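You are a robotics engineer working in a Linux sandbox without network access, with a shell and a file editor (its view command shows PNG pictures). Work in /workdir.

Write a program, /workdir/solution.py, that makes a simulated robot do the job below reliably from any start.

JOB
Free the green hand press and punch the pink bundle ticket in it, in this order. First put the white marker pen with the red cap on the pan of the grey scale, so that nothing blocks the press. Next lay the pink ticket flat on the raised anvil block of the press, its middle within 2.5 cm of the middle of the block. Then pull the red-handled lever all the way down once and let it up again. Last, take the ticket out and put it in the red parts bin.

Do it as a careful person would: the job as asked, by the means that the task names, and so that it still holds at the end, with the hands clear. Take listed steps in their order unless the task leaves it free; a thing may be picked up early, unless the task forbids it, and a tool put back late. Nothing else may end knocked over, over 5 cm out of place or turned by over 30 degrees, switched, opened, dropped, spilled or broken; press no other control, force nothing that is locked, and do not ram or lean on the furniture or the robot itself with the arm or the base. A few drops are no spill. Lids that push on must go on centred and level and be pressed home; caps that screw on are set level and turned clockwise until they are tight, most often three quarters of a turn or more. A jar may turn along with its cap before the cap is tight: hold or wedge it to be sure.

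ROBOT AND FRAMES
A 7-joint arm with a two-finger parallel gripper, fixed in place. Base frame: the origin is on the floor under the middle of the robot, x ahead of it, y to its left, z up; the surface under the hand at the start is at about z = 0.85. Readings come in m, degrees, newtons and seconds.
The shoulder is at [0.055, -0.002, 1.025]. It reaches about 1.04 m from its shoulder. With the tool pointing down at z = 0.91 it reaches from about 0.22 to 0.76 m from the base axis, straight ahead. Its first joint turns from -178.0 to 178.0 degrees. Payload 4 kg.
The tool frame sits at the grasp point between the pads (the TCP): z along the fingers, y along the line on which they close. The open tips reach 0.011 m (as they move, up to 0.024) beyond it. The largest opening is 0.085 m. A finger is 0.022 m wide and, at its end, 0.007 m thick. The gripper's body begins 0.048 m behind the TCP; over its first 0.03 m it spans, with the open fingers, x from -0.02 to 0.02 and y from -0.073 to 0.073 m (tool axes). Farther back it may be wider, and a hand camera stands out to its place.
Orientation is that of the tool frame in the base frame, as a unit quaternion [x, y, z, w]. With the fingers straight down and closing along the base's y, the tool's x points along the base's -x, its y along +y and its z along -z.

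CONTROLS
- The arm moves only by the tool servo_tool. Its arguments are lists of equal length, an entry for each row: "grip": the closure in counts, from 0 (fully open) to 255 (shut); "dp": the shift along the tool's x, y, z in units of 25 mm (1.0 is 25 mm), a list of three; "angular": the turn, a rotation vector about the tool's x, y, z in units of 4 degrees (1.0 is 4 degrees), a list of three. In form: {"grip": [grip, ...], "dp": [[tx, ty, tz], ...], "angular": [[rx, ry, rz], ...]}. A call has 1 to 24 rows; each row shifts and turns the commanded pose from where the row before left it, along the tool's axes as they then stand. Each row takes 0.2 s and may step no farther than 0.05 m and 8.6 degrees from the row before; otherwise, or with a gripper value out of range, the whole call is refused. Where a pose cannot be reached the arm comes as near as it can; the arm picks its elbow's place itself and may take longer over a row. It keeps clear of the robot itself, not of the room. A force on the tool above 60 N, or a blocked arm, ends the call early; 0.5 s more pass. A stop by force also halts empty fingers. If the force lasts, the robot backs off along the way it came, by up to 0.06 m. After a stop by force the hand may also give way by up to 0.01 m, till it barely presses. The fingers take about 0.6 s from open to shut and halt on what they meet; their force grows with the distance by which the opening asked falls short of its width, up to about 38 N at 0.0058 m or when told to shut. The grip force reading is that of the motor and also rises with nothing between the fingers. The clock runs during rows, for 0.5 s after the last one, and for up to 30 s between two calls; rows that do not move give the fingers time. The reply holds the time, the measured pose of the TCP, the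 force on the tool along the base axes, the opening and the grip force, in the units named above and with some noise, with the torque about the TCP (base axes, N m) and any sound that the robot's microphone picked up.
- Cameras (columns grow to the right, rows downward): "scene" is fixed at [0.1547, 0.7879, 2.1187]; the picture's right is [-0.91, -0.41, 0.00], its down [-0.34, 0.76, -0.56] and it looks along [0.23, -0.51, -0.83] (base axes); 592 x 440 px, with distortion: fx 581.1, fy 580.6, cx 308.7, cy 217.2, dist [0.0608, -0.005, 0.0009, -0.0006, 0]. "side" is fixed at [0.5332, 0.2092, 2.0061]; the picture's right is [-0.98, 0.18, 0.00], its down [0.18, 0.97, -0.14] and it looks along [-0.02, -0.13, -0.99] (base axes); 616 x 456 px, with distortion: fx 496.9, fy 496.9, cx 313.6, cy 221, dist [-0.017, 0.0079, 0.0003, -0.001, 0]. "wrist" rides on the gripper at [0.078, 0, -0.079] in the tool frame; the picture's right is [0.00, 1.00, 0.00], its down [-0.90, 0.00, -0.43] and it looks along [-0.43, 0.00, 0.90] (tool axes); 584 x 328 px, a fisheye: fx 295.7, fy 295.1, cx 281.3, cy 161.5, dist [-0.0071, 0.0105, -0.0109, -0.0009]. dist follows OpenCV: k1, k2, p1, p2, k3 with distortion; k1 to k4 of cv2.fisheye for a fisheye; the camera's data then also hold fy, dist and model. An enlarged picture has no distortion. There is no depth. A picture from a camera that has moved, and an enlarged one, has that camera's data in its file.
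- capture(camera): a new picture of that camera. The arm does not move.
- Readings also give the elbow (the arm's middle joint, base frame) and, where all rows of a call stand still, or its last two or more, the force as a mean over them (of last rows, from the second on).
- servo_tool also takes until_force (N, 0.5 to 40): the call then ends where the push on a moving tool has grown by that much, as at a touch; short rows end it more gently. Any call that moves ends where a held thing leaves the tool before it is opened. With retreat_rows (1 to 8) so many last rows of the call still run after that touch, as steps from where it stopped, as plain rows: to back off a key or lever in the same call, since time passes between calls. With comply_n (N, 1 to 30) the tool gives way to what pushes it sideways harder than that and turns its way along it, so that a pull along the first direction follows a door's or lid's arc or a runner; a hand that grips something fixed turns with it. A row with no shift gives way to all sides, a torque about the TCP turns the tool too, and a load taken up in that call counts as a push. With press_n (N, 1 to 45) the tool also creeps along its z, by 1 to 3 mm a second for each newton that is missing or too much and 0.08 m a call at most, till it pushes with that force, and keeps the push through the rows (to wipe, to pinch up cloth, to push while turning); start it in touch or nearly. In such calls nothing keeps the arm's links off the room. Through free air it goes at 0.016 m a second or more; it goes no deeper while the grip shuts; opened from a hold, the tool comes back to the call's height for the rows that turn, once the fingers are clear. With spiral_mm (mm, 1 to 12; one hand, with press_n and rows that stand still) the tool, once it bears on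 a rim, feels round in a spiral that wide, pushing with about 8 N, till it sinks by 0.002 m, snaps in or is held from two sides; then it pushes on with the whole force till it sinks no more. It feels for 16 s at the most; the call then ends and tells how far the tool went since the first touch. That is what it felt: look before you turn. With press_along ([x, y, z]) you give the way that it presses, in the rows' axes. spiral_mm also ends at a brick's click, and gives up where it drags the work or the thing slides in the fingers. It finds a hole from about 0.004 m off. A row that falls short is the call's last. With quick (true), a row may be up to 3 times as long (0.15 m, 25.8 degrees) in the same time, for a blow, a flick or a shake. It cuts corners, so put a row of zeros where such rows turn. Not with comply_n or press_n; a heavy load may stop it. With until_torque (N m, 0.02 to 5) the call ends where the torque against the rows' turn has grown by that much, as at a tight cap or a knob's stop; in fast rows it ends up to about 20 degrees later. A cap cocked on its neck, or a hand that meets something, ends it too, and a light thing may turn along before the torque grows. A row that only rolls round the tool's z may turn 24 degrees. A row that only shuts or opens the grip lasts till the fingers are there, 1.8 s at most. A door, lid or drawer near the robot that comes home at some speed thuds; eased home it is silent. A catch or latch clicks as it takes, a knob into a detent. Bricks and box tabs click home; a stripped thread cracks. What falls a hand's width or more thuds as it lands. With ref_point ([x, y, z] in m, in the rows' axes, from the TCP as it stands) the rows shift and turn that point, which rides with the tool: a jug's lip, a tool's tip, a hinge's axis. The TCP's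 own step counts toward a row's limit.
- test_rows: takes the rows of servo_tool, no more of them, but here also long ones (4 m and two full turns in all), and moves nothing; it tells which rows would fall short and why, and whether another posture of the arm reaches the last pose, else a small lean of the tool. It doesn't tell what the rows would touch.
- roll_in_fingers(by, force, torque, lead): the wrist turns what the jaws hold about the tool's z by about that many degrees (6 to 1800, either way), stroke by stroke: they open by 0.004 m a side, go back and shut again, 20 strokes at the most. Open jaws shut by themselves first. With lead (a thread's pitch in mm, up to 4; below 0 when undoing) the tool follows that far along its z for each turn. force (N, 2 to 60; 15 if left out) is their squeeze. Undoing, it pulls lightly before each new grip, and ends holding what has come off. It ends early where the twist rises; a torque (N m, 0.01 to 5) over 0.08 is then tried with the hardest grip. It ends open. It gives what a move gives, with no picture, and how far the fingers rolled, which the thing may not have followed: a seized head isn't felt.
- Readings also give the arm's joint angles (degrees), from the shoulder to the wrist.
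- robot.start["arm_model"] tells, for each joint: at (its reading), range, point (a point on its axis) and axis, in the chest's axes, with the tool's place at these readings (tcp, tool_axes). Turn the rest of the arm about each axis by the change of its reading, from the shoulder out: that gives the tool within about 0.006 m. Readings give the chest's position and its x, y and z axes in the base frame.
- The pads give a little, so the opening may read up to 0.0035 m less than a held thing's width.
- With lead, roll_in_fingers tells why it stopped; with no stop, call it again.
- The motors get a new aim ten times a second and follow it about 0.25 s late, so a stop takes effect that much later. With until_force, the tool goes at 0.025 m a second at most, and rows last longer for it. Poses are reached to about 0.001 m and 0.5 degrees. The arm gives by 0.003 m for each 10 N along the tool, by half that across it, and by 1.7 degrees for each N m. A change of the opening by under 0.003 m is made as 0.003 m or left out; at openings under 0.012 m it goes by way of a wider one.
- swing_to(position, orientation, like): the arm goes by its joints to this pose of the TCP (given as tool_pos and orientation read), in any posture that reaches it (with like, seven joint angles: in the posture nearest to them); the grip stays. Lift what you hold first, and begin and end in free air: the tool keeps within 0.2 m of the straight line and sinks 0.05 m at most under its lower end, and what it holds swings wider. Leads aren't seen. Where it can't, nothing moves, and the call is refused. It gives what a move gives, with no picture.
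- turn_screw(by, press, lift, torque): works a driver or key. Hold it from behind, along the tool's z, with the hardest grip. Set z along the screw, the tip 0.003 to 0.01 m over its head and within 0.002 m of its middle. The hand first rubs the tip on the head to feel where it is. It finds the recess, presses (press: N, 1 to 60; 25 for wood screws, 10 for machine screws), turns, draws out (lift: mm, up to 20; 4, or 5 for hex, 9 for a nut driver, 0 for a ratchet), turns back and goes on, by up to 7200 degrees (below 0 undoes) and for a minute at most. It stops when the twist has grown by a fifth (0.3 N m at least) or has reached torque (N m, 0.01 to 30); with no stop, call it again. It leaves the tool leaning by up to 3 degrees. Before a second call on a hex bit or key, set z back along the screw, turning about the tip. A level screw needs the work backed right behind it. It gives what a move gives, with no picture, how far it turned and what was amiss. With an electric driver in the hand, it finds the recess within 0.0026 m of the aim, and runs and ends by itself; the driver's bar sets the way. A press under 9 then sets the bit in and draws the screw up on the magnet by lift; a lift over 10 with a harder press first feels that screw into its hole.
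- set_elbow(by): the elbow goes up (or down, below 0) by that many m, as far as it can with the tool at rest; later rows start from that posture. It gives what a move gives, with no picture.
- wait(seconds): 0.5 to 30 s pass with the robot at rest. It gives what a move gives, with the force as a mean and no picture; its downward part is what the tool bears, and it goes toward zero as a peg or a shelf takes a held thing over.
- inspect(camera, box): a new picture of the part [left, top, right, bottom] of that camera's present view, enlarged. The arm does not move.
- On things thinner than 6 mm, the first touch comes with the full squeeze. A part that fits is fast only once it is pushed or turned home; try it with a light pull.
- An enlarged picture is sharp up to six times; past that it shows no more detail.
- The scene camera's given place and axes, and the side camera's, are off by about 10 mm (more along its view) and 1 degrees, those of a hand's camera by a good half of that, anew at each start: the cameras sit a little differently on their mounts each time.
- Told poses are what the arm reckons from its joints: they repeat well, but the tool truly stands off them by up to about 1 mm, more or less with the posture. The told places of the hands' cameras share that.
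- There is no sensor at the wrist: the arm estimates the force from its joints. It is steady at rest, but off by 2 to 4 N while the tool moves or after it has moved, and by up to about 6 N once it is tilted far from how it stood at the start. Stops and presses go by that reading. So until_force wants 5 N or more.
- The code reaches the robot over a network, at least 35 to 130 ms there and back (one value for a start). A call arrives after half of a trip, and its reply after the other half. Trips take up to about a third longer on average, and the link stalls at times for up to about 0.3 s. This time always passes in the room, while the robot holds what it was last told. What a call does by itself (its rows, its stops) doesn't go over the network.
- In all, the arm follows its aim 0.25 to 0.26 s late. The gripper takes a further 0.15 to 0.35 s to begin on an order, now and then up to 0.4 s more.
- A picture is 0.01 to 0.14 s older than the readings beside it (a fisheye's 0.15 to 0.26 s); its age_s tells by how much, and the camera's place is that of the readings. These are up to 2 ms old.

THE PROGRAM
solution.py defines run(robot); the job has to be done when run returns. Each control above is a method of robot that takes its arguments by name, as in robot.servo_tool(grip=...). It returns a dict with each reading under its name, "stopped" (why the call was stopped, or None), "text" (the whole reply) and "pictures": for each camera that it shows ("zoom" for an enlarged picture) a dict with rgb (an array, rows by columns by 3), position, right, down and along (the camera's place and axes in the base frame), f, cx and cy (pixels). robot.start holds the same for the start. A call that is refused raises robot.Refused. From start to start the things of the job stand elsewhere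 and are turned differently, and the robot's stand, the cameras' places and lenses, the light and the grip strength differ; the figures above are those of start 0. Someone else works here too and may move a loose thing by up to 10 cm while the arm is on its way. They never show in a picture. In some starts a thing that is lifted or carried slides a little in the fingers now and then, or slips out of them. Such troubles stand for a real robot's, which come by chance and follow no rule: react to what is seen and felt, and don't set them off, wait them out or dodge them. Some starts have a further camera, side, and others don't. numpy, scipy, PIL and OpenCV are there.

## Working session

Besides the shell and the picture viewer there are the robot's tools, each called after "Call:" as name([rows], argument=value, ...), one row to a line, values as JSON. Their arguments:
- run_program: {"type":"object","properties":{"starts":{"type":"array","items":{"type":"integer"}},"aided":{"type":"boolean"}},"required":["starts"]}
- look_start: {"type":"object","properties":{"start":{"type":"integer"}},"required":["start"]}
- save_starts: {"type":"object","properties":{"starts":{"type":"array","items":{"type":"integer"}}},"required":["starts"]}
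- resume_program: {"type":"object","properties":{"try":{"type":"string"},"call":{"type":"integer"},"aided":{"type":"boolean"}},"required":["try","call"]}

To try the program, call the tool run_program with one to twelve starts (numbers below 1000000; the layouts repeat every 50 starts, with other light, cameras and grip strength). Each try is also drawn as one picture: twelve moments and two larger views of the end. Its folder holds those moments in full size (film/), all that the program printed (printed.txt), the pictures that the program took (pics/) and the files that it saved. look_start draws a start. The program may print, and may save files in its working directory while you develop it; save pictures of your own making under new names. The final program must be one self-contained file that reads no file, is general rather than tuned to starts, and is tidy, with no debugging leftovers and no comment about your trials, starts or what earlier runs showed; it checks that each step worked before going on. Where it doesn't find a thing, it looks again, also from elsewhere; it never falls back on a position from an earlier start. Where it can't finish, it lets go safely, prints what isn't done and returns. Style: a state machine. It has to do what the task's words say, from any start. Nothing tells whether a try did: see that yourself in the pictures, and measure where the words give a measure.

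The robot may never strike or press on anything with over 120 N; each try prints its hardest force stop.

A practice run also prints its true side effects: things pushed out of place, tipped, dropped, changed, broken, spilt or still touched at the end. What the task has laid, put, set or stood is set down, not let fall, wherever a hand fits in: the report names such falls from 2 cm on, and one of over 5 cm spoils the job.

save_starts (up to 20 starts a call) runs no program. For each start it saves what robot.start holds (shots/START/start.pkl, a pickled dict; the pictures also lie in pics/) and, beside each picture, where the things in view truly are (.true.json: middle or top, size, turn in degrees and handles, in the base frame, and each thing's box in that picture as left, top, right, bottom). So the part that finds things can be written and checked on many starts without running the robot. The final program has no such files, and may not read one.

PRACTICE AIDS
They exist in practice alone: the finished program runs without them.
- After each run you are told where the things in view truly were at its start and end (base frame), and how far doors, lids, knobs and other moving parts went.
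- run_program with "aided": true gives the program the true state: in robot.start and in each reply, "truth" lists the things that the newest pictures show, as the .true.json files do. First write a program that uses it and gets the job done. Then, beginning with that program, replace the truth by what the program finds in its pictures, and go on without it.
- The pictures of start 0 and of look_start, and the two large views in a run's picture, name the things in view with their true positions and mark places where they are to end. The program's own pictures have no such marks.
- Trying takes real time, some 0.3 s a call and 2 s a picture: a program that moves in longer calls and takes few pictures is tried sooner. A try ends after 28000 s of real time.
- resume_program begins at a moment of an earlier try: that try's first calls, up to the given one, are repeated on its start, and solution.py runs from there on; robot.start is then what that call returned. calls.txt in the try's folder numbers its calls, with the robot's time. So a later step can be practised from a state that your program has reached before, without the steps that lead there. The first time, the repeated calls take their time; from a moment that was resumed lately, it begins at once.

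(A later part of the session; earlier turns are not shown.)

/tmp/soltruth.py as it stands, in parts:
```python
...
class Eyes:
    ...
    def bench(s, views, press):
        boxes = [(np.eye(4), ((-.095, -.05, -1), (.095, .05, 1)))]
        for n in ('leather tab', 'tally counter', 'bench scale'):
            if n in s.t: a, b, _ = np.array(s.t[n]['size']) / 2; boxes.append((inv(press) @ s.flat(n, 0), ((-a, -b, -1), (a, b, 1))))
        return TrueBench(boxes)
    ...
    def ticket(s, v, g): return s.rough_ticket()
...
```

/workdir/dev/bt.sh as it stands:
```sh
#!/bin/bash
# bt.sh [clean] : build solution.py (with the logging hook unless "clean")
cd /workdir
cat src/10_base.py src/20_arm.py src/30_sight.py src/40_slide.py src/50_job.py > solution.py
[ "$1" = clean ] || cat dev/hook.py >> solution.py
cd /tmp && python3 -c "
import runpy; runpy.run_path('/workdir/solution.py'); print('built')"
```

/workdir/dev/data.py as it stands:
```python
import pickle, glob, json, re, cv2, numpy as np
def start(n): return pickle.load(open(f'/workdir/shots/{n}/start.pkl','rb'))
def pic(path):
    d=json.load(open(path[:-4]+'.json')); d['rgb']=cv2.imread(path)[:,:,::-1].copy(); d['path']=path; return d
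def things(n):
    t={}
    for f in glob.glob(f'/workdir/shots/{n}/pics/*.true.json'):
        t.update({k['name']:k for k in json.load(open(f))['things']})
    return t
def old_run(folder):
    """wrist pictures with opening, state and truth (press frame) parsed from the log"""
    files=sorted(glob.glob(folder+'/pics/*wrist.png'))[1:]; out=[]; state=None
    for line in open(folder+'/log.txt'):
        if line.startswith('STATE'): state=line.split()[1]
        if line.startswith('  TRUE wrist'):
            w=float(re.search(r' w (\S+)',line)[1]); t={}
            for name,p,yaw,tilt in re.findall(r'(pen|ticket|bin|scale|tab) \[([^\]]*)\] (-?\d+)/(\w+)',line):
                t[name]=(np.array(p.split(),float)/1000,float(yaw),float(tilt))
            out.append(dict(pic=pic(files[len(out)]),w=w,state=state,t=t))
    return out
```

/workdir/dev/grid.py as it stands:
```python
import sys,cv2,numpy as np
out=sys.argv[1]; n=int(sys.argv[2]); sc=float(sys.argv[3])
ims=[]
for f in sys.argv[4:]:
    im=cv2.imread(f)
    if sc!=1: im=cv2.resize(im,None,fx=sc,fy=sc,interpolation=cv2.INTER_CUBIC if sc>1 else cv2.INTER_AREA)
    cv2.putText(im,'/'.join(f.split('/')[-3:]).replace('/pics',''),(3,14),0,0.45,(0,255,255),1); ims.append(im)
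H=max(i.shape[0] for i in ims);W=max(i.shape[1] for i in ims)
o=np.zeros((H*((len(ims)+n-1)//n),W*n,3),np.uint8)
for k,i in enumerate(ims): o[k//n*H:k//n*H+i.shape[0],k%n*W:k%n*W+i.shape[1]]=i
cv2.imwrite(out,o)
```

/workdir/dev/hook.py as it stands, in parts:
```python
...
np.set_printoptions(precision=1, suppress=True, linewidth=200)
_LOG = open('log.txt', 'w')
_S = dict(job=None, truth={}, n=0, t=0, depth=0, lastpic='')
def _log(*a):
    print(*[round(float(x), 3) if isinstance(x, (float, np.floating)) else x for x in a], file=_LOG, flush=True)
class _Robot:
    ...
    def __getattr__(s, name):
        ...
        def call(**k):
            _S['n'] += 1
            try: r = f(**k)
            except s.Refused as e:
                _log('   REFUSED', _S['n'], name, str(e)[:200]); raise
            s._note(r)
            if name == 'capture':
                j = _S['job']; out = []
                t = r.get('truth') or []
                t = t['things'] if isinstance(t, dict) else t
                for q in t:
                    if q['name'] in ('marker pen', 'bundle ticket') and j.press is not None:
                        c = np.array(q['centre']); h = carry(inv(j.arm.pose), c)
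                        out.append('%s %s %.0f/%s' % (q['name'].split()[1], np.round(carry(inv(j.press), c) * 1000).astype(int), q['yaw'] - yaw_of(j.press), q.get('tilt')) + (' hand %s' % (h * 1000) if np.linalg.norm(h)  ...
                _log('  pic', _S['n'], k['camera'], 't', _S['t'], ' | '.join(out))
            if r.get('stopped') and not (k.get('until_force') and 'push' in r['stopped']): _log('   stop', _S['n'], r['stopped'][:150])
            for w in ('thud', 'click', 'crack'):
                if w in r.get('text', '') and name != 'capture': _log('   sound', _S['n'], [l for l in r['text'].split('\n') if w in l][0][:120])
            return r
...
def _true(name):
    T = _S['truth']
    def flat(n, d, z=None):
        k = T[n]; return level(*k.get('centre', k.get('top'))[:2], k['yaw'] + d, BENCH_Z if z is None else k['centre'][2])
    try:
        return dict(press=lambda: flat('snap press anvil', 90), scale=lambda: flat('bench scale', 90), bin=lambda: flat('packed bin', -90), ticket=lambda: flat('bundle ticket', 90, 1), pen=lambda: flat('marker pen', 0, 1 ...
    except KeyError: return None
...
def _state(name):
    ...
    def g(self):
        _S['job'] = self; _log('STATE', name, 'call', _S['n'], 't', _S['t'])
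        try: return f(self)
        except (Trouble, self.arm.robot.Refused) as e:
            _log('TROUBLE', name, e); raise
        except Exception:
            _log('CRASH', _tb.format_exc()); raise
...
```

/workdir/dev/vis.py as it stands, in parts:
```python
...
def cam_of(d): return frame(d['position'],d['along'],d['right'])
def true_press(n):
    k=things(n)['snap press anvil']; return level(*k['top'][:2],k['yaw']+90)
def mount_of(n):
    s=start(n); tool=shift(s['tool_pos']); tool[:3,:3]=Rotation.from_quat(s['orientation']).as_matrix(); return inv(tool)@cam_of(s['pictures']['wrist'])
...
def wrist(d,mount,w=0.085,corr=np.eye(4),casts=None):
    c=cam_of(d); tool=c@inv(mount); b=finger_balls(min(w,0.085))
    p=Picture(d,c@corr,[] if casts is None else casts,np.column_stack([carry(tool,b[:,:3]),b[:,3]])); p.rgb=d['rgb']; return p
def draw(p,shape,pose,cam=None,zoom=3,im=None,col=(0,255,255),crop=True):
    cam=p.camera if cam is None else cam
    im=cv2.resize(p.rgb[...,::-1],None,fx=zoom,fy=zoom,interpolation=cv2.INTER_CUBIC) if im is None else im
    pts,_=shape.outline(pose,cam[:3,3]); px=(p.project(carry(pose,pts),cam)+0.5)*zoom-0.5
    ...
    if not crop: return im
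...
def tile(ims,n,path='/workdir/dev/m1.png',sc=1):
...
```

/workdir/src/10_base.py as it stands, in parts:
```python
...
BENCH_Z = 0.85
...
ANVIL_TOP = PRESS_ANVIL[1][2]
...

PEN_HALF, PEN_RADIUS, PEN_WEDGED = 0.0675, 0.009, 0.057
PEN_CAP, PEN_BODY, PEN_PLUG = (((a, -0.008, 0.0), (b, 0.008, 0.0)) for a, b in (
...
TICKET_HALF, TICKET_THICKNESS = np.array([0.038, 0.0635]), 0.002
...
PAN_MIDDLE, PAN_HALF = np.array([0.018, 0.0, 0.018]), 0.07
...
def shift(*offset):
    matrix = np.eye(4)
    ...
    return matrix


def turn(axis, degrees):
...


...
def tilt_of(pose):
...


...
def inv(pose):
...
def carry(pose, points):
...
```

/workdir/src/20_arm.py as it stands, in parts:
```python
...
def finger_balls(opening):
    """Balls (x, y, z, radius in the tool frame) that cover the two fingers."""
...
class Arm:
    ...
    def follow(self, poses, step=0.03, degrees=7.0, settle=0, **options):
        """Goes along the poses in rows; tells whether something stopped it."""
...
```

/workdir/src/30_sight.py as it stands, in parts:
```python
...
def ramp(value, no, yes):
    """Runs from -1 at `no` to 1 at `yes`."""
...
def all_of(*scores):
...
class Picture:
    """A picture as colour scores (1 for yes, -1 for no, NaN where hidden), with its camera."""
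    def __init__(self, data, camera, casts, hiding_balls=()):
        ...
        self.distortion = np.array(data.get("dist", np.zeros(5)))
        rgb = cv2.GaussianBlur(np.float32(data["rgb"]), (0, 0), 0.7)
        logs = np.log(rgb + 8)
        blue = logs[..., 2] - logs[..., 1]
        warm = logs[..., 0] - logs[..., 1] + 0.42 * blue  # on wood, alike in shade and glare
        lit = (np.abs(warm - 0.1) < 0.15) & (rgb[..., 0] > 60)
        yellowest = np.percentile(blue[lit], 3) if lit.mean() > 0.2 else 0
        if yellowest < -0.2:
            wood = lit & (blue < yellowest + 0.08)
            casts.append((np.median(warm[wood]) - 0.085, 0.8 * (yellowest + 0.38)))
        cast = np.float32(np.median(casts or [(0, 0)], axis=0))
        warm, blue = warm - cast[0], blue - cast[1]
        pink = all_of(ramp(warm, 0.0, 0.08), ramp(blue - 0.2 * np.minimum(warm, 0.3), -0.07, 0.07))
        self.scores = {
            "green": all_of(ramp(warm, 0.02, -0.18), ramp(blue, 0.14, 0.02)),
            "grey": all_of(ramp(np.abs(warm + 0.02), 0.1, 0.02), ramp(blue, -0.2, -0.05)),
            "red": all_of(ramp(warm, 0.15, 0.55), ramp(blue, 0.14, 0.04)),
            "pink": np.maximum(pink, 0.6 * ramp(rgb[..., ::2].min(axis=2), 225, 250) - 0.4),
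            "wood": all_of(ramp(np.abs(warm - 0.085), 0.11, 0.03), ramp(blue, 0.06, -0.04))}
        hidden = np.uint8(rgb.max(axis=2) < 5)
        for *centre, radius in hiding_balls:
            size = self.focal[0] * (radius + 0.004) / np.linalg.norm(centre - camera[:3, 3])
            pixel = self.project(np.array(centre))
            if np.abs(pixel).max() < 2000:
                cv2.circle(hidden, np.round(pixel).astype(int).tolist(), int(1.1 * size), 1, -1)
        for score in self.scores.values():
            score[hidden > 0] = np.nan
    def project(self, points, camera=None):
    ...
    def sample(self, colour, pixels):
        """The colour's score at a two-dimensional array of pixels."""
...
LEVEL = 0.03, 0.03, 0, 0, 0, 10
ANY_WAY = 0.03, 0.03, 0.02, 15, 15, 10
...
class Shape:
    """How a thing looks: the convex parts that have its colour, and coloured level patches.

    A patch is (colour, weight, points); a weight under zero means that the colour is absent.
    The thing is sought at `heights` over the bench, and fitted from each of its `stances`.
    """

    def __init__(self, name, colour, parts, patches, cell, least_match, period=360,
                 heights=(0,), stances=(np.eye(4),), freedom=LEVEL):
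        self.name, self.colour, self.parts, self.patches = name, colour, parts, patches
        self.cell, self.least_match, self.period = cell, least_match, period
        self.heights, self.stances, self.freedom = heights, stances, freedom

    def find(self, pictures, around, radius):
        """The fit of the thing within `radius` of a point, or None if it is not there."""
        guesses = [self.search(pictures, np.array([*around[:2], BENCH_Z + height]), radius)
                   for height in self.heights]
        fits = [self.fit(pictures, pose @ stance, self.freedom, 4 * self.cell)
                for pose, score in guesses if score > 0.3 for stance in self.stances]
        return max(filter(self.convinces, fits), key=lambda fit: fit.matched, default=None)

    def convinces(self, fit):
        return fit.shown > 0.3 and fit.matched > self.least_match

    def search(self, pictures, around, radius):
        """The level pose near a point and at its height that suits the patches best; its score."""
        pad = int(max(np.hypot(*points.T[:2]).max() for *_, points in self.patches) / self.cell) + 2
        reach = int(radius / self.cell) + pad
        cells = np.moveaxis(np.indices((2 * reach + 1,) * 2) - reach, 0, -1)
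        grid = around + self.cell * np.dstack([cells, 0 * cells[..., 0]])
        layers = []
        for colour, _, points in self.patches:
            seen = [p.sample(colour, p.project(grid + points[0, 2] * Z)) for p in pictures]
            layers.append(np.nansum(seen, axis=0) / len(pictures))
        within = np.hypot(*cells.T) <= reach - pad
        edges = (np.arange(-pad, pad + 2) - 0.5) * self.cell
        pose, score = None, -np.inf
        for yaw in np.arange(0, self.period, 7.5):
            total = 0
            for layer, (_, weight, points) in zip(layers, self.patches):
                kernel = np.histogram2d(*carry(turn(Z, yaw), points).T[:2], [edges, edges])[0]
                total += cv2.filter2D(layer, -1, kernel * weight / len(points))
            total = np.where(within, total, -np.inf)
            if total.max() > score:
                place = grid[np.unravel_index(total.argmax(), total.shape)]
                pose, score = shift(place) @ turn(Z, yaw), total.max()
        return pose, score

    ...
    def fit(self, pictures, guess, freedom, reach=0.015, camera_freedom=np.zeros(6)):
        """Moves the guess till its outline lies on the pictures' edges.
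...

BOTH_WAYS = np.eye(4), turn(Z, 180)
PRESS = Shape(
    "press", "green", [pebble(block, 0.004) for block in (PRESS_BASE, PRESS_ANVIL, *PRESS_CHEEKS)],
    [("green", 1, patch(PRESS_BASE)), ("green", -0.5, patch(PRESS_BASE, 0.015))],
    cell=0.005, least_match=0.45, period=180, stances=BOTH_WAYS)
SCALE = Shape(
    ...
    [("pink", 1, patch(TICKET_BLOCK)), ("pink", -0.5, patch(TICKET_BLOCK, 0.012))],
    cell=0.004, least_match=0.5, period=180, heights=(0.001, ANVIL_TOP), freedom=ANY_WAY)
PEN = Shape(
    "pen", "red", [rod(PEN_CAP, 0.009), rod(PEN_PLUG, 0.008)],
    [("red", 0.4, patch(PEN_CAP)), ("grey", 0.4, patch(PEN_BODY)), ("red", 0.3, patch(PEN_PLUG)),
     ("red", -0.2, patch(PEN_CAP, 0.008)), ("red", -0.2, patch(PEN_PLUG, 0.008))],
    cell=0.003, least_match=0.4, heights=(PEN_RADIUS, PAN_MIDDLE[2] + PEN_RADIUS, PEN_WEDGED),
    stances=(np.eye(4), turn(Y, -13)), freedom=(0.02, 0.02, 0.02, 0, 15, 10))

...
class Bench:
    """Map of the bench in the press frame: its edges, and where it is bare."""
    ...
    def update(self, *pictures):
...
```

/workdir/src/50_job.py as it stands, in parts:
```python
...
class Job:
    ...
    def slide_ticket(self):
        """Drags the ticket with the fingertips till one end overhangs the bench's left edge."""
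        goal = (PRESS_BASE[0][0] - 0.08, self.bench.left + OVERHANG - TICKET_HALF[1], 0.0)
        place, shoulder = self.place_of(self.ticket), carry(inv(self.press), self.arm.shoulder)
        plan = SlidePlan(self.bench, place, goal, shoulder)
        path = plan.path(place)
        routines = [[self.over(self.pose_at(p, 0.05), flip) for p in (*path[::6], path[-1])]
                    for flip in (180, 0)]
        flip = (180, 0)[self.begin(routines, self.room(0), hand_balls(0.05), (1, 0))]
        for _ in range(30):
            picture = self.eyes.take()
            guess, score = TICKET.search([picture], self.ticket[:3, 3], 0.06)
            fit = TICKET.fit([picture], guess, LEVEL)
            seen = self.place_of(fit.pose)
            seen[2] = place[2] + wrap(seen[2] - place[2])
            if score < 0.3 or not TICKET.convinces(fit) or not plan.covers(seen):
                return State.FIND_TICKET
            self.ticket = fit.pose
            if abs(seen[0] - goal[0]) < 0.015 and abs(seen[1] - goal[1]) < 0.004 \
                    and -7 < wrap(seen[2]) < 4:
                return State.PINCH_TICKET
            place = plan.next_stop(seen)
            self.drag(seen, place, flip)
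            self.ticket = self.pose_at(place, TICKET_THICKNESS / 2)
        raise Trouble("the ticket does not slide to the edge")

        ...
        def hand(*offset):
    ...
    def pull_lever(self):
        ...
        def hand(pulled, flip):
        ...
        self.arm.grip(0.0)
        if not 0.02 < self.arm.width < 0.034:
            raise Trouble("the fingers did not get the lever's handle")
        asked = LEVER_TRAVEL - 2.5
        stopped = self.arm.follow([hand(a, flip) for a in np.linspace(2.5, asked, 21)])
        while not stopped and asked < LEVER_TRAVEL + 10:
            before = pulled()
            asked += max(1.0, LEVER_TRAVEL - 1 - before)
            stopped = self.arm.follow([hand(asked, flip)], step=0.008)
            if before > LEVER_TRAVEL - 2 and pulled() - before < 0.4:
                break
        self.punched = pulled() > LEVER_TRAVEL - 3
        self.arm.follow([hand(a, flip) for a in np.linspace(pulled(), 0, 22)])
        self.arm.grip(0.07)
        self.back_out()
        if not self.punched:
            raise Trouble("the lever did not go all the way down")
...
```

```bash
cd /workdir && sed -n '/STATE find_ticket/,$p' runs/013_start0/log.txt | cut -c1-170 | grep -v begin
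```

```text
STATE find_ticket call 58 t 115.8
  pic 60 scene t 118.3 pen [-151 -359   27] -45/18 | ticket [-274   66    1] 90/0
   find ticket shown 1.0 matched 1.0 at [-286   64   -1] yaw -1 tilt 4 ERR [11.9  2.1 -1.5 -0.8] cpu 0.6
  pic 63 wrist t 124.1 pen [-151 -359   27] -45/18 | ticket [-274   66    1] 90/0
   find ticket shown 1.0 matched 1.0 at [-274   67    5] yaw 0 tilt 6 ERR [-0.3 -1.3  3.9  0.4] cpu 0.2
   fit ticket shown 1.0 matched 1.0 at [-274   69    1] yaw -0 tilt 0 ERR [-0.2 -2.5  0.   0. ]
STATE slide_ticket call 63 t 124.1
   plan cpu 0.3
  pic 65 wrist t 127.2 pen [-151 -359   27] -45/18 | ticket [-274   66    1] 90/0
   fit ticket shown 0.971 matched 0.871 at [-274   68    1] yaw -0 tilt 0 ERR [ 0.5 -1.3  0.  -0. ]
   stop 68 stopped in row 7: the force on the tool changed by as much as was asked; the commanded pose now lies on the row's line, as far along as the tool got
   touch 68 True left 7.9 F [ 0.7 -1.3  2.7]
   drag 72 [-274.4   67.5   -0.2] -> [-175.   101.5    0. ]
  pic 73 wrist t 138.4 pen [-151 -359   27] -45/18 | ticket [-178  101    1] 91/0 hand [ 2.1 -0.4 73.6]
   fit ticket shown 0.885 matched 0.957 at [-181  103    1] yaw 0 tilt 0 ERR [ 2.8 -2.1  0.  -0.4]
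STATE pinch_ticket call 73 t 138.4
   closed 82 0.002
STATE lay_ticket call 84 t 163.5
STATE find_ticket call 92 t 175.5
  pic 99 wrist t 189.9 pen [-151 -359   27] -45/18 | ticket [-23  10  41] 90/0
   find ticket shown 1.0 matched 0.923 at [-21  10  37] yaw -1 tilt 2 ERR [-2.4 -0.8 -4.2 -0.8] cpu 0.2
   fit ticket shown 1.0 matched 0.827 at [-24  10  41] yaw -0 tilt 0 ERR [ 1.2 -0.4  0.  -0.2]
STATE pull_lever call 99 t 189.9
   sound 108 heard: thud
STATE find_ticket call 113 t 221.8
  pic 119 wrist t 233.7 pen [-151 -359   27] -45/18 | ticket [-23  10  41] 90/0
   find ticket shown 1.0 matched 0.923 at [-21  11  37] yaw -1 tilt 2 ERR [-2.5 -0.9 -3.9 -0.9] cpu 0.2
   fit ticket shown 1.0 matched 0.856 at [-24  10  41] yaw -1 tilt 0 ERR [ 0.8 -0.5  0.  -0.4]
STATE pinch_ticket call 119 t 233.7
   closed 126 0.002
TROUBLE pinch_ticket the ticket is no longer in the fingers
STATE recover call 129 t 254.2
STATE find_ticket call 130 t 255.8
  pic 135 wrist t 265.9 pen [-151 -359   27] -45/18 | ticket [-147    0    1] 89/0
   find ticket shown 1.0 matched 1.0 at [-145    0   -1] yaw -0 tilt 2 ERR [-1.8 -0.2 -1.6  0.7] cpu 0.2
   fit ticket shown 1.0 matched 1.0 at [-145    1    1] yaw -1 tilt 0 ERR [-1.7 -0.7  0.   0.6]
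STATE slide_ticket call 135 t 265.9
   plan cpu 0.3
  pic 139 wrist t 275.7 pen [-151 -359   27] -45/18 | ticket [-147    0    1] 89/0
   fit ticket shown 0.971 matched 0.99 at [-147    1    1] yaw -1 tilt 0 ERR [ 0.  -1.5  0.   0.3]
   stop 142 stopped in row 7: the force on the tool changed by as much as was asked; the commanded pose now lies on the row's line, as far along as the tool got
   touch 142 True left 7.7 F [ 0.6 -0.3  1.5]
   drag 146 [-147.     1.5   -0.9] -> [-145.    11.5    0. ]
  pic 147 wrist t 285.5 pen [-151 -359   27] -45/18 | ticket [-144    8    1] 90/0 hand [-0.4 -3.5 73.1]
   fit ticket shown 0.808 matched 0.988 at [-146   10    1] yaw 0 tilt 0 ERR [ 1.6 -1.7  0.   0.3]
   stop 150 stopped in row 7: the force on the tool changed by as much as was asked; the commanded pose now lies on the row's line, as far along as the tool got
   touch 150 True left 7.7 F [0.  0.6 2.4]
   drag 154 [-145.6    9.6    0.2] -> [-145.    21.5    0. ]
  pic 155 wrist t 295.3 pen [-151 -359   27] -45/18 | ticket [-143   20    1] 90/0 hand [-1.5 -2.  72.2]
   fit ticket shown 0.779 matched 0.988 at [-145   21    1] yaw 0 tilt 0 ERR [ 2.1 -1.6  0.   0.4]
   stop 158 stopped in row 7: the force on the tool changed by as much as was asked; the commanded pose now lies on the row's line, as far along as the tool got
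   touch 158 True left 7.7 F [-0.1 -0.2  2.4]
   drag 162 [-145.1   21.5    0.2] -> [-150.    31.5    0. ]
  pic 163 wrist t 304.6 pen [-151 -359   27] -45/18 | ticket [-148   29    1] 90/0 hand [-1.6 -3.3 72.7]
   fit ticket shown 0.779 matched 0.988 at [-150   30    1] yaw -0 tilt 0 ERR [ 2.  -1.4  0.   0.1]
   stop 167 stopped in row 7: the force on the tool changed by as much as was asked; the commanded pose now lies on the row's line, as far along as the tool got
   touch 167 True left 7.9 F [ 0.2 -1.   0.9]
   drag 171 [-149.9   30.4   -0. ] -> [-160.    41.5    0. ]
  pic 172 wrist t 313.9 pen [-151 -359   27] -45/18 | ticket [-155   39    1] 90/0 hand [-6.2 -2.3 72.8]
   fit ticket shown 0.75 matched 0.987 at [-158   40    1] yaw -0 tilt 0 ERR [ 2.7 -0.9  0.  -0.1]
   stop 175 stopped in row 7: the force on the tool changed by as much as was asked; the commanded pose now lies on the row's line, as far along as the tool got
   touch 175 True left 7.8 F [ 0.2 -0.3  1.6]
   drag 179 [-157.6   39.8   -0.3] -> [-160.    51.5    0. ]
  pic 180 wrist t 322.3 pen [-151 -359   27] -45/18 | ticket [-156   50    1] 90/0 hand [-4.7 -1.1 72.3]
   fit ticket shown 0.74 matched 0.974 at [-158   50    1] yaw -0 tilt 0 ERR [ 2.  -0.5  0.   0. ]
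   stop 183 stopped in row 7: the force on the tool changed by as much as was asked; the commanded pose now lies on the row's line, as far along as the tool got
   touch 183 True left 7.7 F [ 0.3 -1.3  2.3]
   drag 187 [-157.9   50.4   -0.1] -> [-165.    61.5    0. ]
  pic 188 wrist t 330.6 pen [-151 -359   27] -45/18 | ticket [-161   61    1] 90/0 hand [-4.6 -0.5 73. ]
   fit ticket shown 0.74 matched 0.922 at [-163   63    1] yaw 0 tilt 0 ERR [ 1.7 -2.3  0.   0.4]
   stop 191 stopped in row 6: the force on the tool changed by as much as was asked; the commanded pose now lies on the row's line, as far along as the tool got
   touch 191 True left 7.9 F [ 0.5 -0.6  1.4]
   drag 195 [-162.6   63.3    0.3] -> [-165.    71.5    0. ]
  pic 196 wrist t 339.1 pen [-151 -359   27] -45/18 | ticket [-162   68    1] 90/0 hand [-2.7 -3.8 73.4]
   fit ticket shown 0.798 matched 0.904 at [-165   70    1] yaw 0 tilt 0 ERR [ 2.8 -2.4  0.   0.4]
   stop 199 stopped in row 7: the force on the tool changed by as much as was asked; the commanded pose now lies on the row's line, as far along as the tool got
   touch 199 True left 7.9 F [ 1.6 -0.7  2.1]
   drag 203 [-164.7   70.3    0.3] -> [-170.    81.5    0. ]
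  pic 204 wrist t 347.5 pen [-151 -359   27] -45/18 | ticket [-167   78    1] 90/0 hand [-3.6 -3.4 73.1]
   fit ticket shown 0.76 matched 0.911 at [-168   82    1] yaw 0 tilt 0 ERR [ 1.1 -3.7  0.   0.2]
   stop 207 stopped in row 7: the force on the tool changed by as much as was asked; the commanded pose now lies on the row's line, as far along as the tool got
   touch 207 True left 7.8 F [ 0.3 -0.5  2.9]
   drag 211 [-168.    81.6    0. ] -> [-170.    91.5    0. ]
  pic 212 wrist t 355.9 pen [-151 -359   27] -45/18 | ticket [-168   87    1] 90/0 hand [-2.3 -4.3 73.1]
   fit ticket shown 0.769 matched 0.9 at [-169   89    1] yaw -1 tilt 0 ERR [ 1.6 -1.8  0.  -0.4]
   stop 215 stopped in row 7: the force on the tool changed by as much as was asked; the commanded pose now lies on the row's line, as far along as the tool got
   touch 215 True left 7.8 F [ 0.7 -1.1  1.4]
   drag 219 [-169.5   88.8   -0.5] -> [-170.    96.5    0. ]
  pic 220 wrist t 364.3 pen [-151 -359   27] -45/18 | ticket [-168   93    1] 90/0 hand [-3.4 -2.9 72.8]
   fit ticket shown 0.769 matched 0.912 at [-169   96    1] yaw -0 tilt 0 ERR [ 1.5 -3.   0.  -0.1]
   stop 223 stopped in row 6: the force on the tool changed by as much as was asked; the commanded pose now lies on the row's line, as far along as the tool got
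   touch 223 True left 8.1 F [ 1.2 -0.9  2.1]
   drag 227 [-169.3   95.9   -0.3] -> [-175.   101.5    0. ]
  pic 228 wrist t 372.6 pen [-151 -359   27] -45/18 | ticket [-170  100    1] 90/0 hand [-5.6 -1.3 72.4]
   fit ticket shown 0.74 matched 0.935 at [-171  102    1] yaw -0 tilt 0 ERR [ 1.4 -2.   0.  -0.3]
STATE pinch_ticket call 228 t 372.6
   closed 237 0.002
STATE bin_ticket call 239 t 397.3
  pic 245 wrist t 411.8 pen [-151 -359   27] -45/18 | ticket [ 119 -357  294] -174/110 hand [57.  -1.1 33.6]
   fit bin shown 0.682 matched 0.874 at [  70 -412    0] yaw -0 tilt 0 ERR [ 0.  -1.8  0.  -0. ]
   stop 249 stopped in row 17: the force on the tool changed by as much as was asked; the commanded pose now lies on the row's line, as far along as the tool got
   touch 249 True left 25.2 F [-1.   0.3  2.6]
STATE find_ticket call 253 t 430.1
  pic 256 wrist t 434.1 pen [-151 -359   27] -45/18 | ticket [  72 -436    5] -178/180
   find ticket shown 1.0 matched 1.0 at [  74 -435    2] yaw 92 tilt 3 ERR [-0.2  1.6 -3.4  0.3] cpu 0.2
STATE find_pen call 256 t 434.1
  pic 259 wrist t 438.5 pen [-151 -359   27] -45/18 | ticket [  72 -436    5] -178/180
   find pen shown 1.0 matched 0.903 at [-149 -358   25] yaw 134 tilt 0 ERR [ 0.7  2.4 -2.2 -0.4] cpu 1.8
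   find scale shown 1.0 matched 0.895 at [-166 -359    0] yaw 0 tilt 0 ERR [1.3 0.6 0.  0.3] cpu 0.2
END t 438.5 calls 259 cpu 30 True True True
```

```bash
cd /workdir && sed -n '105,113p;124,130p' runs/013_start0/calls.txt | cut -c1-260; ls runs/013_start0; python3 dev/grid.py /tmp/m.png 3 1 runs/013_start0/map*.png runs/013_start1/map*.png
```

```text
105 204.0 s servo_tool
106 205.6 s servo_tool
107 210.4 s servo_tool
108 211.4 s servo_tool
109 212.2 s servo_tool
110 213.0 s servo_tool
111 218.0 s servo_tool
112 220.2 s servo_tool
113 221.8 s servo_tool
124 244.4 s servo_tool
125 246.4 s servo_tool
126 250.4 s servo_tool
127 251.2 s servo_tool
128 252.4 s servo_tool
129 254.2 s servo_tool
130 255.8 s servo_tool
calls.txt
film
film.png
log.txt
map135.png
map63.png
pics
printed.txt
solution.py
```

View /tmp/m.png

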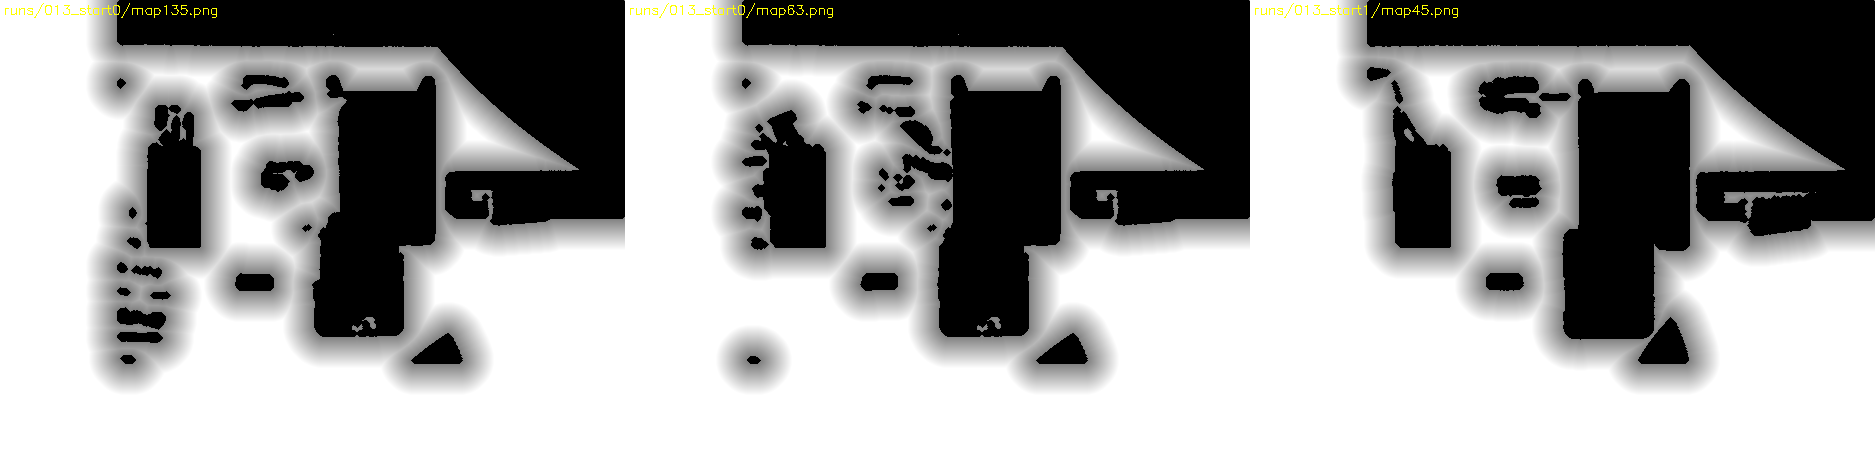

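```bash
cd /workdir && grep -n "pic" runs/013_start0/log.txt | head -8 | cut -c1-60; ls runs/013_start0/pics/*wrist.png | head -12 | tr '\n' ' '; cat > /tmp/s2.py <<'EOF'
exec(open('/workdir/dev/vis.py').read())
run=sys.argv[1]; m=mount_of(int(run.split('start')[1])%50); casts=[]; ims=[]
for f in sorted(glob.glob(run+'/pics/*wrist.png'))[1:]:
    p=wrist(pic(f),m,casts=casts)
    if int(f.split('/')[-1][:3]) in map(int,sys.argv[2:]):
        ims+= [p.rgb[...,::-1].copy(), cv2.cvtColor(np.uint8(np.nan_to_num(p.scores['wood'])*127+128),cv2.COLOR_GRAY2BGR)]
        print(f,np.round(casts[-1],3).tolist() if casts else None)
tile(ims,2,'/tmp/m.png')
EOF

```

```text
2:  pic 2 scene t 1.2 
7:  pic 7 wrist t 12.8 pen [-5  3 57] 1/13 | ticket [-260   
10:  pic 14 wrist t 30.1 pen [-10   0  57] 1/13 | ticket [-2
12:  pic 17 wrist t 35.4 pen [-10   0  57] 1/13 | ticket [-2
19:  pic 20 wrist t 43.4 pen [-19  -1  57] 1/13 | ticket [-2
22:  pic 22 scene t 44.8 pen [-19  -1  57] 1/13 | ticket [-2
25:  pic 27 wrist t 60.9 pen [-19  -1  57] 1/13 | ticket [-2
29:  pic 33 wrist t 75.7 pen [-19  -1  57] 1/13 | ticket [-2
runs/013_start0/pics/000_wrist.png runs/013_start0/pics/009_wrist.png runs/013_start0/pics/018_wrist.png runs/013_start0/pics/022_wrist.png runs/013_start0/pics/026_wrist.png runs/013_start0/pics/035_wrist.png runs/013_start0/pics/043_wrist.png runs/013_start0/pics/049_wrist.png runs/013_start0/pics/060_wrist.png runs/013_start0/pics/064_wrist.png runs/013_start0/pics/068_wrist.png runs/013_start0/pics/074_wrist.png 
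```

```bash
cd /workdir && sed -n '1,45p' runs/013_start0/log.txt | cut -c1-150; python3 /tmp/s2.py runs/013_start0 9 18 22 26
```

```text
STATE find_press call 0 t 0.0
  pic 2 scene t 1.2 
   find press shown 1.0 matched 0.914  ERR [-12.8  -4.1   0.   -0.2] cpu 0.5
   find bin shown 1.0 matched 0.93 at [  71 -412    0] yaw 0 tilt 0 ERR [-14.8  -6.    0.   -0.2] cpu 0.4
STATE survey call 2 t 1.2
   begin 6 11 of 18 q [ 61  38   5  52  14 100 140] cpu 0.5
  pic 7 wrist t 12.8 pen [-5  3 57] 1/13 | ticket [-260   69    1] 90/0
   find press shown 1.0 matched 0.661 at [5 3 0] yaw -0 tilt 0 ERR [-8.  -1.4  0.  -0.4] cpu 0.1
   begin 13 17 of 18 q [ 12  20  -3  79  -7  71 -88] cpu 0.6
  pic 14 wrist t 30.1 pen [-10   0  57] 1/13 | ticket [-265   65    1] 90/0
   begin 16 4 of 18 q [  54   -1  -24  124   52   66 -137] cpu 0.4
  pic 17 wrist t 35.4 pen [-10   0  57] 1/13 | ticket [-265   65    1] 90/0
   fit press shown 0.973 matched 0.741 at [9 2 0] yaw 1 tilt 0 ERR [1.  0.4 0.  0.1]
   correction [-0.   5.5 -3.5] [-0.4 -0.1 -0.3]
   bench left 0.121 front -0.335
   find pen NONE cpu 1.1
   find scale shown 0.985 matched 0.93 at [-165 -362    0] yaw 0 tilt 0 ERR [ 1.5 -2.1  0.   0.4] cpu 0.3
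   begin 19 3 of 104 q [  4  22   0  63  19  78 -50] cpu 0.3
  pic 20 wrist t 43.4 pen [-19  -1  57] 1/13 | ticket [-274   66    1] 90/0
   find bin shown 1.0 matched 0.772 at [  69 -414    0] yaw -0 tilt 0 ERR [-0.9 -3.3  0.   0.1] cpu 0.2
STATE find_pen call 20 t 43.4
  pic 22 scene t 44.8 pen [-19  -1  57] 1/13 | ticket [-274   66    1] 90/0
   find pen shown 1.0 matched 0.708 at [-13 -20  12] yaw -174 tilt 1 ERR [  6.1 -18.5 -45.4   5.2] cpu 5.9
   begin 26 16 of 27 q [ 11  19   3 104 133 -49  -6] cpu 0.4
  pic 27 wrist t 60.9 pen [-19  -1  57] 1/13 | ticket [-274   66    1] 90/0
   find pen shown 1.0 matched 0.75 at [-13   9  45] yaw -179 tilt 13 ERR [  6.5  10.7 -11.6   0.2] cpu 2.0
   find scale NONE cpu 0.2
   begin 32 10 of 24 q [ 33  16  -3  94  -1  46 114] cpu 0.8
  pic 33 wrist t 75.7 pen [-19  -1  57] 1/13 | ticket [-274   66    1] 90/0
   find pen shown 1.0 matched 0.674 at [-18   3  54] yaw -179 tilt 14 ERR [ 1.   4.  -2.6  0.3] cpu 0.8
STATE pick_pen call 33 t 75.7
   begin 37 54 of 72 q [ 54  39   6  64  21  80 135] cpu 0.5
  pic 38 wrist t 83.4 pen [-19  -1  57] 1/13 | ticket [-274   66    1] 90/0
   fit pen shown 1.0 matched 0.764 at [-21   0  54] yaw -180 tilt 14 ERR [-2.1  1.8 -2.6 -0.8]
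   touch 40 False left 0.7 F [0.9 1.2 1.8]
   closed 41 0.017
STATE place_pen call 43 t 91.3
   begin 46 1 of 4 q [ 30   3   6 126  40  47  85] cpu 0.4
  pic 47 wrist t 96.8 pen [-150 -362  119] -45/20 hand [-34.1  -1.6  32.2] | ticket [-274   66    1] 90/0
   fit scale shown 0.638 matched 0.566 at [-167 -359    0] yaw -0 tilt 0 ERR [-0.4  0.8  0.  -0.2]
   begin 49 31 of 104 q [-12  16 -10  83  -2  92 137] cpu 0.5
  pic 50 wrist t 102.4 pen [-153 -359  189] -48/42 hand [-34.   -1.9  32.5] | ticket [-274   66    1] 90/0
   find scale shown 0.71 matched 0.955 at [-167 -358    0] yaw 1 tilt 0 ERR [0.1 2.1 0.  0.7] cpu 0.3
STATE place_pen call 50 t 102.4
   begin 52 1 of 4 q [ 20   3  -5 126  40  48  84] cpu 0.5
runs/013_start0/pics/009_wrist.png [-0.02800000086426735, -0.020999999716877937]
runs/013_start0/pics/018_wrist.png [-0.027000000700354576, 0.0020000000949949026]
runs/013_start0/pics/022_wrist.png [-0.03099999949336052, -0.020999999716877937]
runs/013_start0/pics/026_wrist.png [-0.028999999165534973, -0.041999999433755875]
```

View /tmp/m.png

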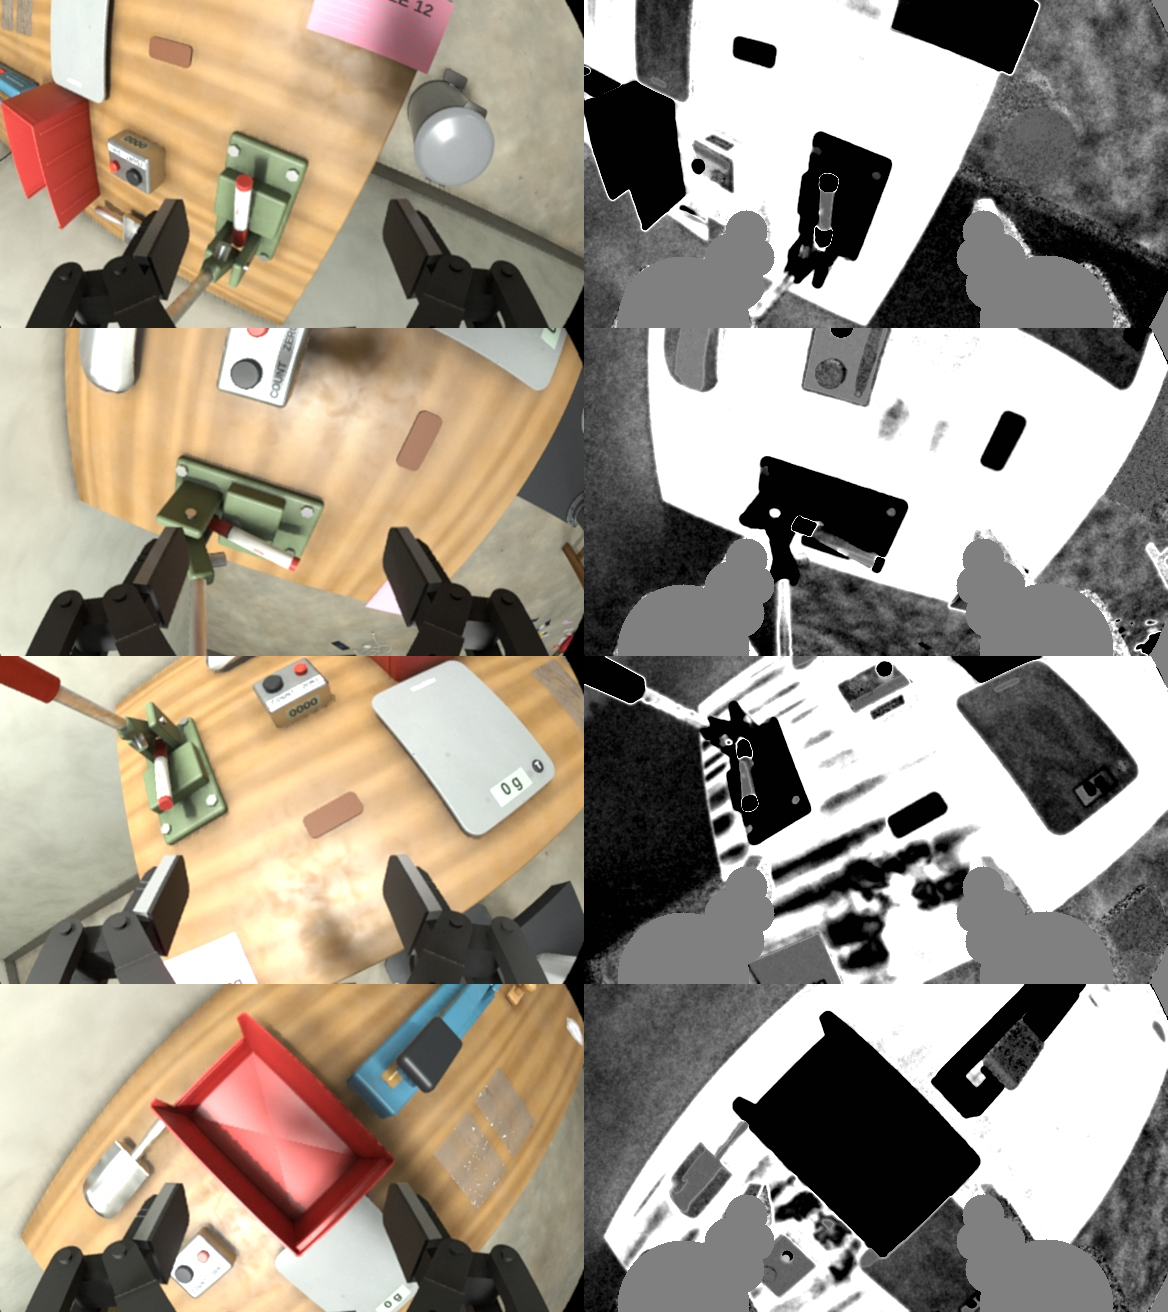

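```bash
cd /workdir && python3 - <<'EOF'
import re
p='src/30_sight.py'; s=open(p).read()
s=s.replace('''        warm, blue = warm - cast[0], blue - cast[1]
''','''        burnt = rgb[..., 0] > 248
        burnt_wood = np.clip(-10 * blue, 0, 1)
        warm, blue = warm - cast[0], blue - cast[1]
        wood = all_of(ramp(np.abs(warm - 0.085), 0.11, 0.03), ramp(blue, 0.06, -0.04))
''')
s=s.replace('''            "wood": all_of(ramp(np.abs(warm - 0.085), 0.11, 0.03), ramp(blue, 0.06, -0.04))}''',
'''            "wood": np.where(burnt & (warm < 0.085), burnt_wood, wood)}''')
s=s.replace('''            wood = lit & (blue < yellowest + 0.08)
            casts.append((np.median(warm[wood]) - 0.085, 0.8 * (yellowest + 0.38)))''',
'''            sample = warm[lit & (blue < yellowest + 0.08)]
            casts.append((np.median(sample) - 0.085, 0.8 * (yellowest + 0.38)))''')
s=s.replace('''    The thing is sought at `heights` over the bench, and fitted from each of its `stances`.
    """

    def __init__(self, name, colour, parts, patches, cell, least_match, period=360,
                 heights=(0,), stances=(np.eye(4),), freedom=LEVEL):
        self.name, self.colour, self.parts, self.patches = name, colour, parts, patches
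        self.cell, self.least_match, self.period = cell, least_match, period
        self.heights, self.stances, self.freedom = heights, stances, freedom

    def find(self, pictures, around, radius):
        """The fit of the thing within `radius` of a point, or None if it is not there."""
        guesses = [self.search(pictures, np.array([*around[:2], BENCH_Z + height]), radius)
                   for height in self.heights]
        fits = [self.fit(pictures, pose @ stance, self.freedom, 4 * self.cell)
                for pose, score in guesses if score > 0.3 for stance in self.stances]
''','''    The patches look alike after a turn by `period`, but the parts only after one by `symmetry`.
    The thing is sought in each of its `rests`, which are poses over a spot on the bench.
    """

    def __init__(self, name, colour, parts, patches, cell, least_match, period=360, symmetry=360,
                 rests=(np.eye(4),), freedom=LEVEL):
        self.name, self.colour, self.parts, self.patches = name, colour, parts, patches
        self.cell, self.least_match, self.rests, self.freedom = cell, least_match, rests, freedom
        self.period, self.symmetry = period, symmetry

    def find(self, pictures, around, radius):
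        """The fit of the thing within `radius` of a point, or None if it is not there."""
        guesses = [self.search(pictures, around, radius, rest) for rest in self.rests]
        fits = [self.fit(pictures, pose @ turn(Z, yaw), self.freedom, 4 * self.cell)
                for pose, score in guesses if score > 0.3
                for yaw in range(0, self.symmetry, self.period)]
''')
s=s.replace('''    def search(self, pictures, around, radius):
        """The level pose near a point and at its height that suits the patches best; its score."""
''','''    def search(self, pictures, around, radius, rest):
        """The pose near a point that suits the patches best, and its score."""
''')
s=s.replace('''        grid = around + self.cell * np.dstack([cells, 0 * cells[..., 0]])
        layers = []
        for colour, _, points in self.patches:
            seen = [p.sample(colour, p.project(grid + points[0, 2] * Z)) for p in pictures]
''','''        grid = (*around[:2], BENCH_Z) + self.cell * np.dstack([cells, 0 * cells[..., 0]])
        layers = []
        for colour, _, points in self.patches:
            height = carry(rest, points)[:, 2].mean()
            seen = [p.sample(colour, p.project(grid + height * Z)) for p in pictures]
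''')
s=s.replace("pose, score = shift(place) @ turn(Z, yaw), total.max()","pose, score = shift(place) @ turn(Z, yaw) @ rest, total.max()")
s=s.replace('''BOTH_WAYS = np.eye(4), turn(Z, 180)
''','''ON_BENCH, ON_ANVIL = (shift((z + TICKET_THICKNESS / 2) * Z) for z in (0, ANVIL_TOP))
''')
s=s.replace(", period=180, stances=BOTH_WAYS)",", period=180)")
s=s.replace('''period=180, heights=(0.001, ANVIL_TOP), freedom=ANY_WAY)''','''period=180, symmetry=180, rests=(ON_BENCH, ON_ANVIL),
    freedom=ANY_WAY)''')
s=s.replace('''    cell=0.003, least_match=0.4, heights=(PEN_RADIUS, PAN_MIDDLE[2] + PEN_RADIUS, PEN_WEDGED),
    stances=(np.eye(4), turn(Y, -13)), freedom=(0.02, 0.02, 0.02, 0, 15, 10))''',
'''    cell=0.003, least_match=0.4, freedom=(0.02, 0.02, 0.02, 0, 15, 10),
    rests=(shift(PEN_RADIUS * Z), shift((PAN_MIDDLE[2] + PEN_RADIUS) * Z), PEN_WEDGED))''')
open(p,'w').write(s)
p='src/10_base.py'; s=open(p).read()
s=s.replace("PEN_HALF, PEN_RADIUS, PEN_WEDGED = 0.0675, 0.009, 0.057","PEN_HALF, PEN_RADIUS = 0.0675, 0.009")
open(p,'w').write(s)
p='src/30_sight.py'; s=open(p).read()
s=s.replace('''for z in (0, ANVIL_TOP))
''','''for z in (0, ANVIL_TOP))
WEDGED = shift((ANVIL_TOP + 0.017) * Z) @ turn(Y, -13)
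''').replace("PEN_WEDGED))","WEDGED))")
open(p,'w').write(s)
p='src/50_job.py'; s=open(p).read()
s=s.replace("TICKET.search([picture], self.ticket[:3, 3], 0.06)","TICKET.search([picture], self.ticket[:3, 3], 0.06, ON_BENCH)")
s=s.replace("stopped = self.arm.follow([hand(asked, flip)], step=0.008)","stopped = self.arm.follow([hand(asked, flip)], step=0.002)")
open(p,'w').write(s)
p='dev/hook.py'; s=open(p).read()
s=s.replace("""_log('  pic', _S['n'], k['camera'], 't', _S['t'], ' | '.join(out))""","""_S['pics'] = _S.get('pics', 0) + 1; idx = _S['n'] + _S['pics']
                _log('  pic', _S['n'], '#%d' % idx, k['camera'], 't', _S['t'], ' | '.join(out))
                L = lambda m: None if m is None else np.round(m, 6).tolist()
                print(_json.dumps(dict(idx=idx, cam=k['camera'], state=_S.get('state'), tool=L(j.arm.pose), w=j.arm.width, load=L(j.arm.load), corr=L(j.eyes.correction), press=L(j.press), true={n: L(_true(n)) for n in ('press', 'scale', 'bin', 'ticket', 'pen')}, tilt={n: _S['truth'].get(n, {}).get('tilt') for n in ('marker pen', 'bundle ticket')})), file=_SHOTS, flush=True)""")
s=s.replace("_LOG = open('log.txt', 'w')","import json as _json\n_LOG = open('log.txt', 'w'); _SHOTS = open('shots.txt', 'w')")
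s=s.replace("_S['job'] = self; ","_S['job'] = self; _S['state'] = name; ")
s=s.replace("'push' in r['stopped']","'as was asked' in r['stopped']")
open(p,'w').write(s)
EOF
cat >> dev/vis.py <<'EOF'
def replay(run):
    """Pictures of a run, rebuilt as the program had them (with its final camera correction)."""
    S=[json.loads(l) for l in open(run+'/shots.txt')]; casts={}; out=[]
    for k in S:
        d=pic('%s/pics/%03d_%s.png'%(run,k['idx'],k['cam'])); c=casts.setdefault(k['cam'],[])
        if k['cam']=='wrist':
            b=finger_balls(min(k['w'],0.085)); b=b if k['load'] is None else np.vstack([b,k['load']])
            p=Picture(d,cam_of(d)@np.array(S[-1]['corr']),c,np.column_stack([carry(np.array(k['tool']),b[:,:3]),b[:,3]]))
        else: p=Picture(d,cam_of(d),c)
        p.rgb=d['rgb']; p.k=k; p.true={n:None if v is None else np.array(v) for n,v in k['true'].items()}; p.press=np.array(S[-1]['press']); out.append(p)
    return out
EOF
cat > /tmp/s3.py <<'EOF'
exec(open('/workdir/dev/vis.py').read())
run='runs/013_start0'; m=mount_of(0); casts=[]
corr=shift(0,.0055,-.0035)@turn(np.array([-.4,-.1,-.3]),1)
V=[wrist(pic(f'{run}/pics/{i:03d}_wrist.png'),m,corr=corr,casts=casts) for i in (9,18,22,26)]
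P=true_press(0)
for r in PEN.rests:
    pose,sc=PEN.search(V[:3],P[:3,3],0.15,r); f=PEN.fit(V[:3],pose,PEN.freedom,0.012); print(sc,carry(inv(P),pose[:3,3])*1000,f.shown,f.matched,carry(inv(P),f.pose[:3,3])*1000,tilt_of(f.pose))
ims=[draw(p,PEN,f.pose,crop=(400,400)) for p in V[:3]]
b=Bench(P,V[:3]); b.update(V[3]); ims.append(cv2.cvtColor(np.uint8(np.clip(128+2000*b.free,0,255)*(b.free>0))[::-1,::-1].copy(),cv2.COLOR_GRAY2BGR))
tile(ims,2,'/tmp/m.png')
EOF
dev/bt.sh; python3 /tmp/s3.py
```

```text
built
-0.030409083 [ 81. 126.   9.] 0.7407407407407407 0.0 [ 81. 126.   9.] 0.0
0.026273385 [ 78. 126.  27.] 0.6759259259259259 0.0 [ 78. 126.  27.] 0.0
0.65799093 [-15.   0.  57.] 1.0 0.6574074074074074 [-17.2   0.8  55.2] 12.65608193147585
```

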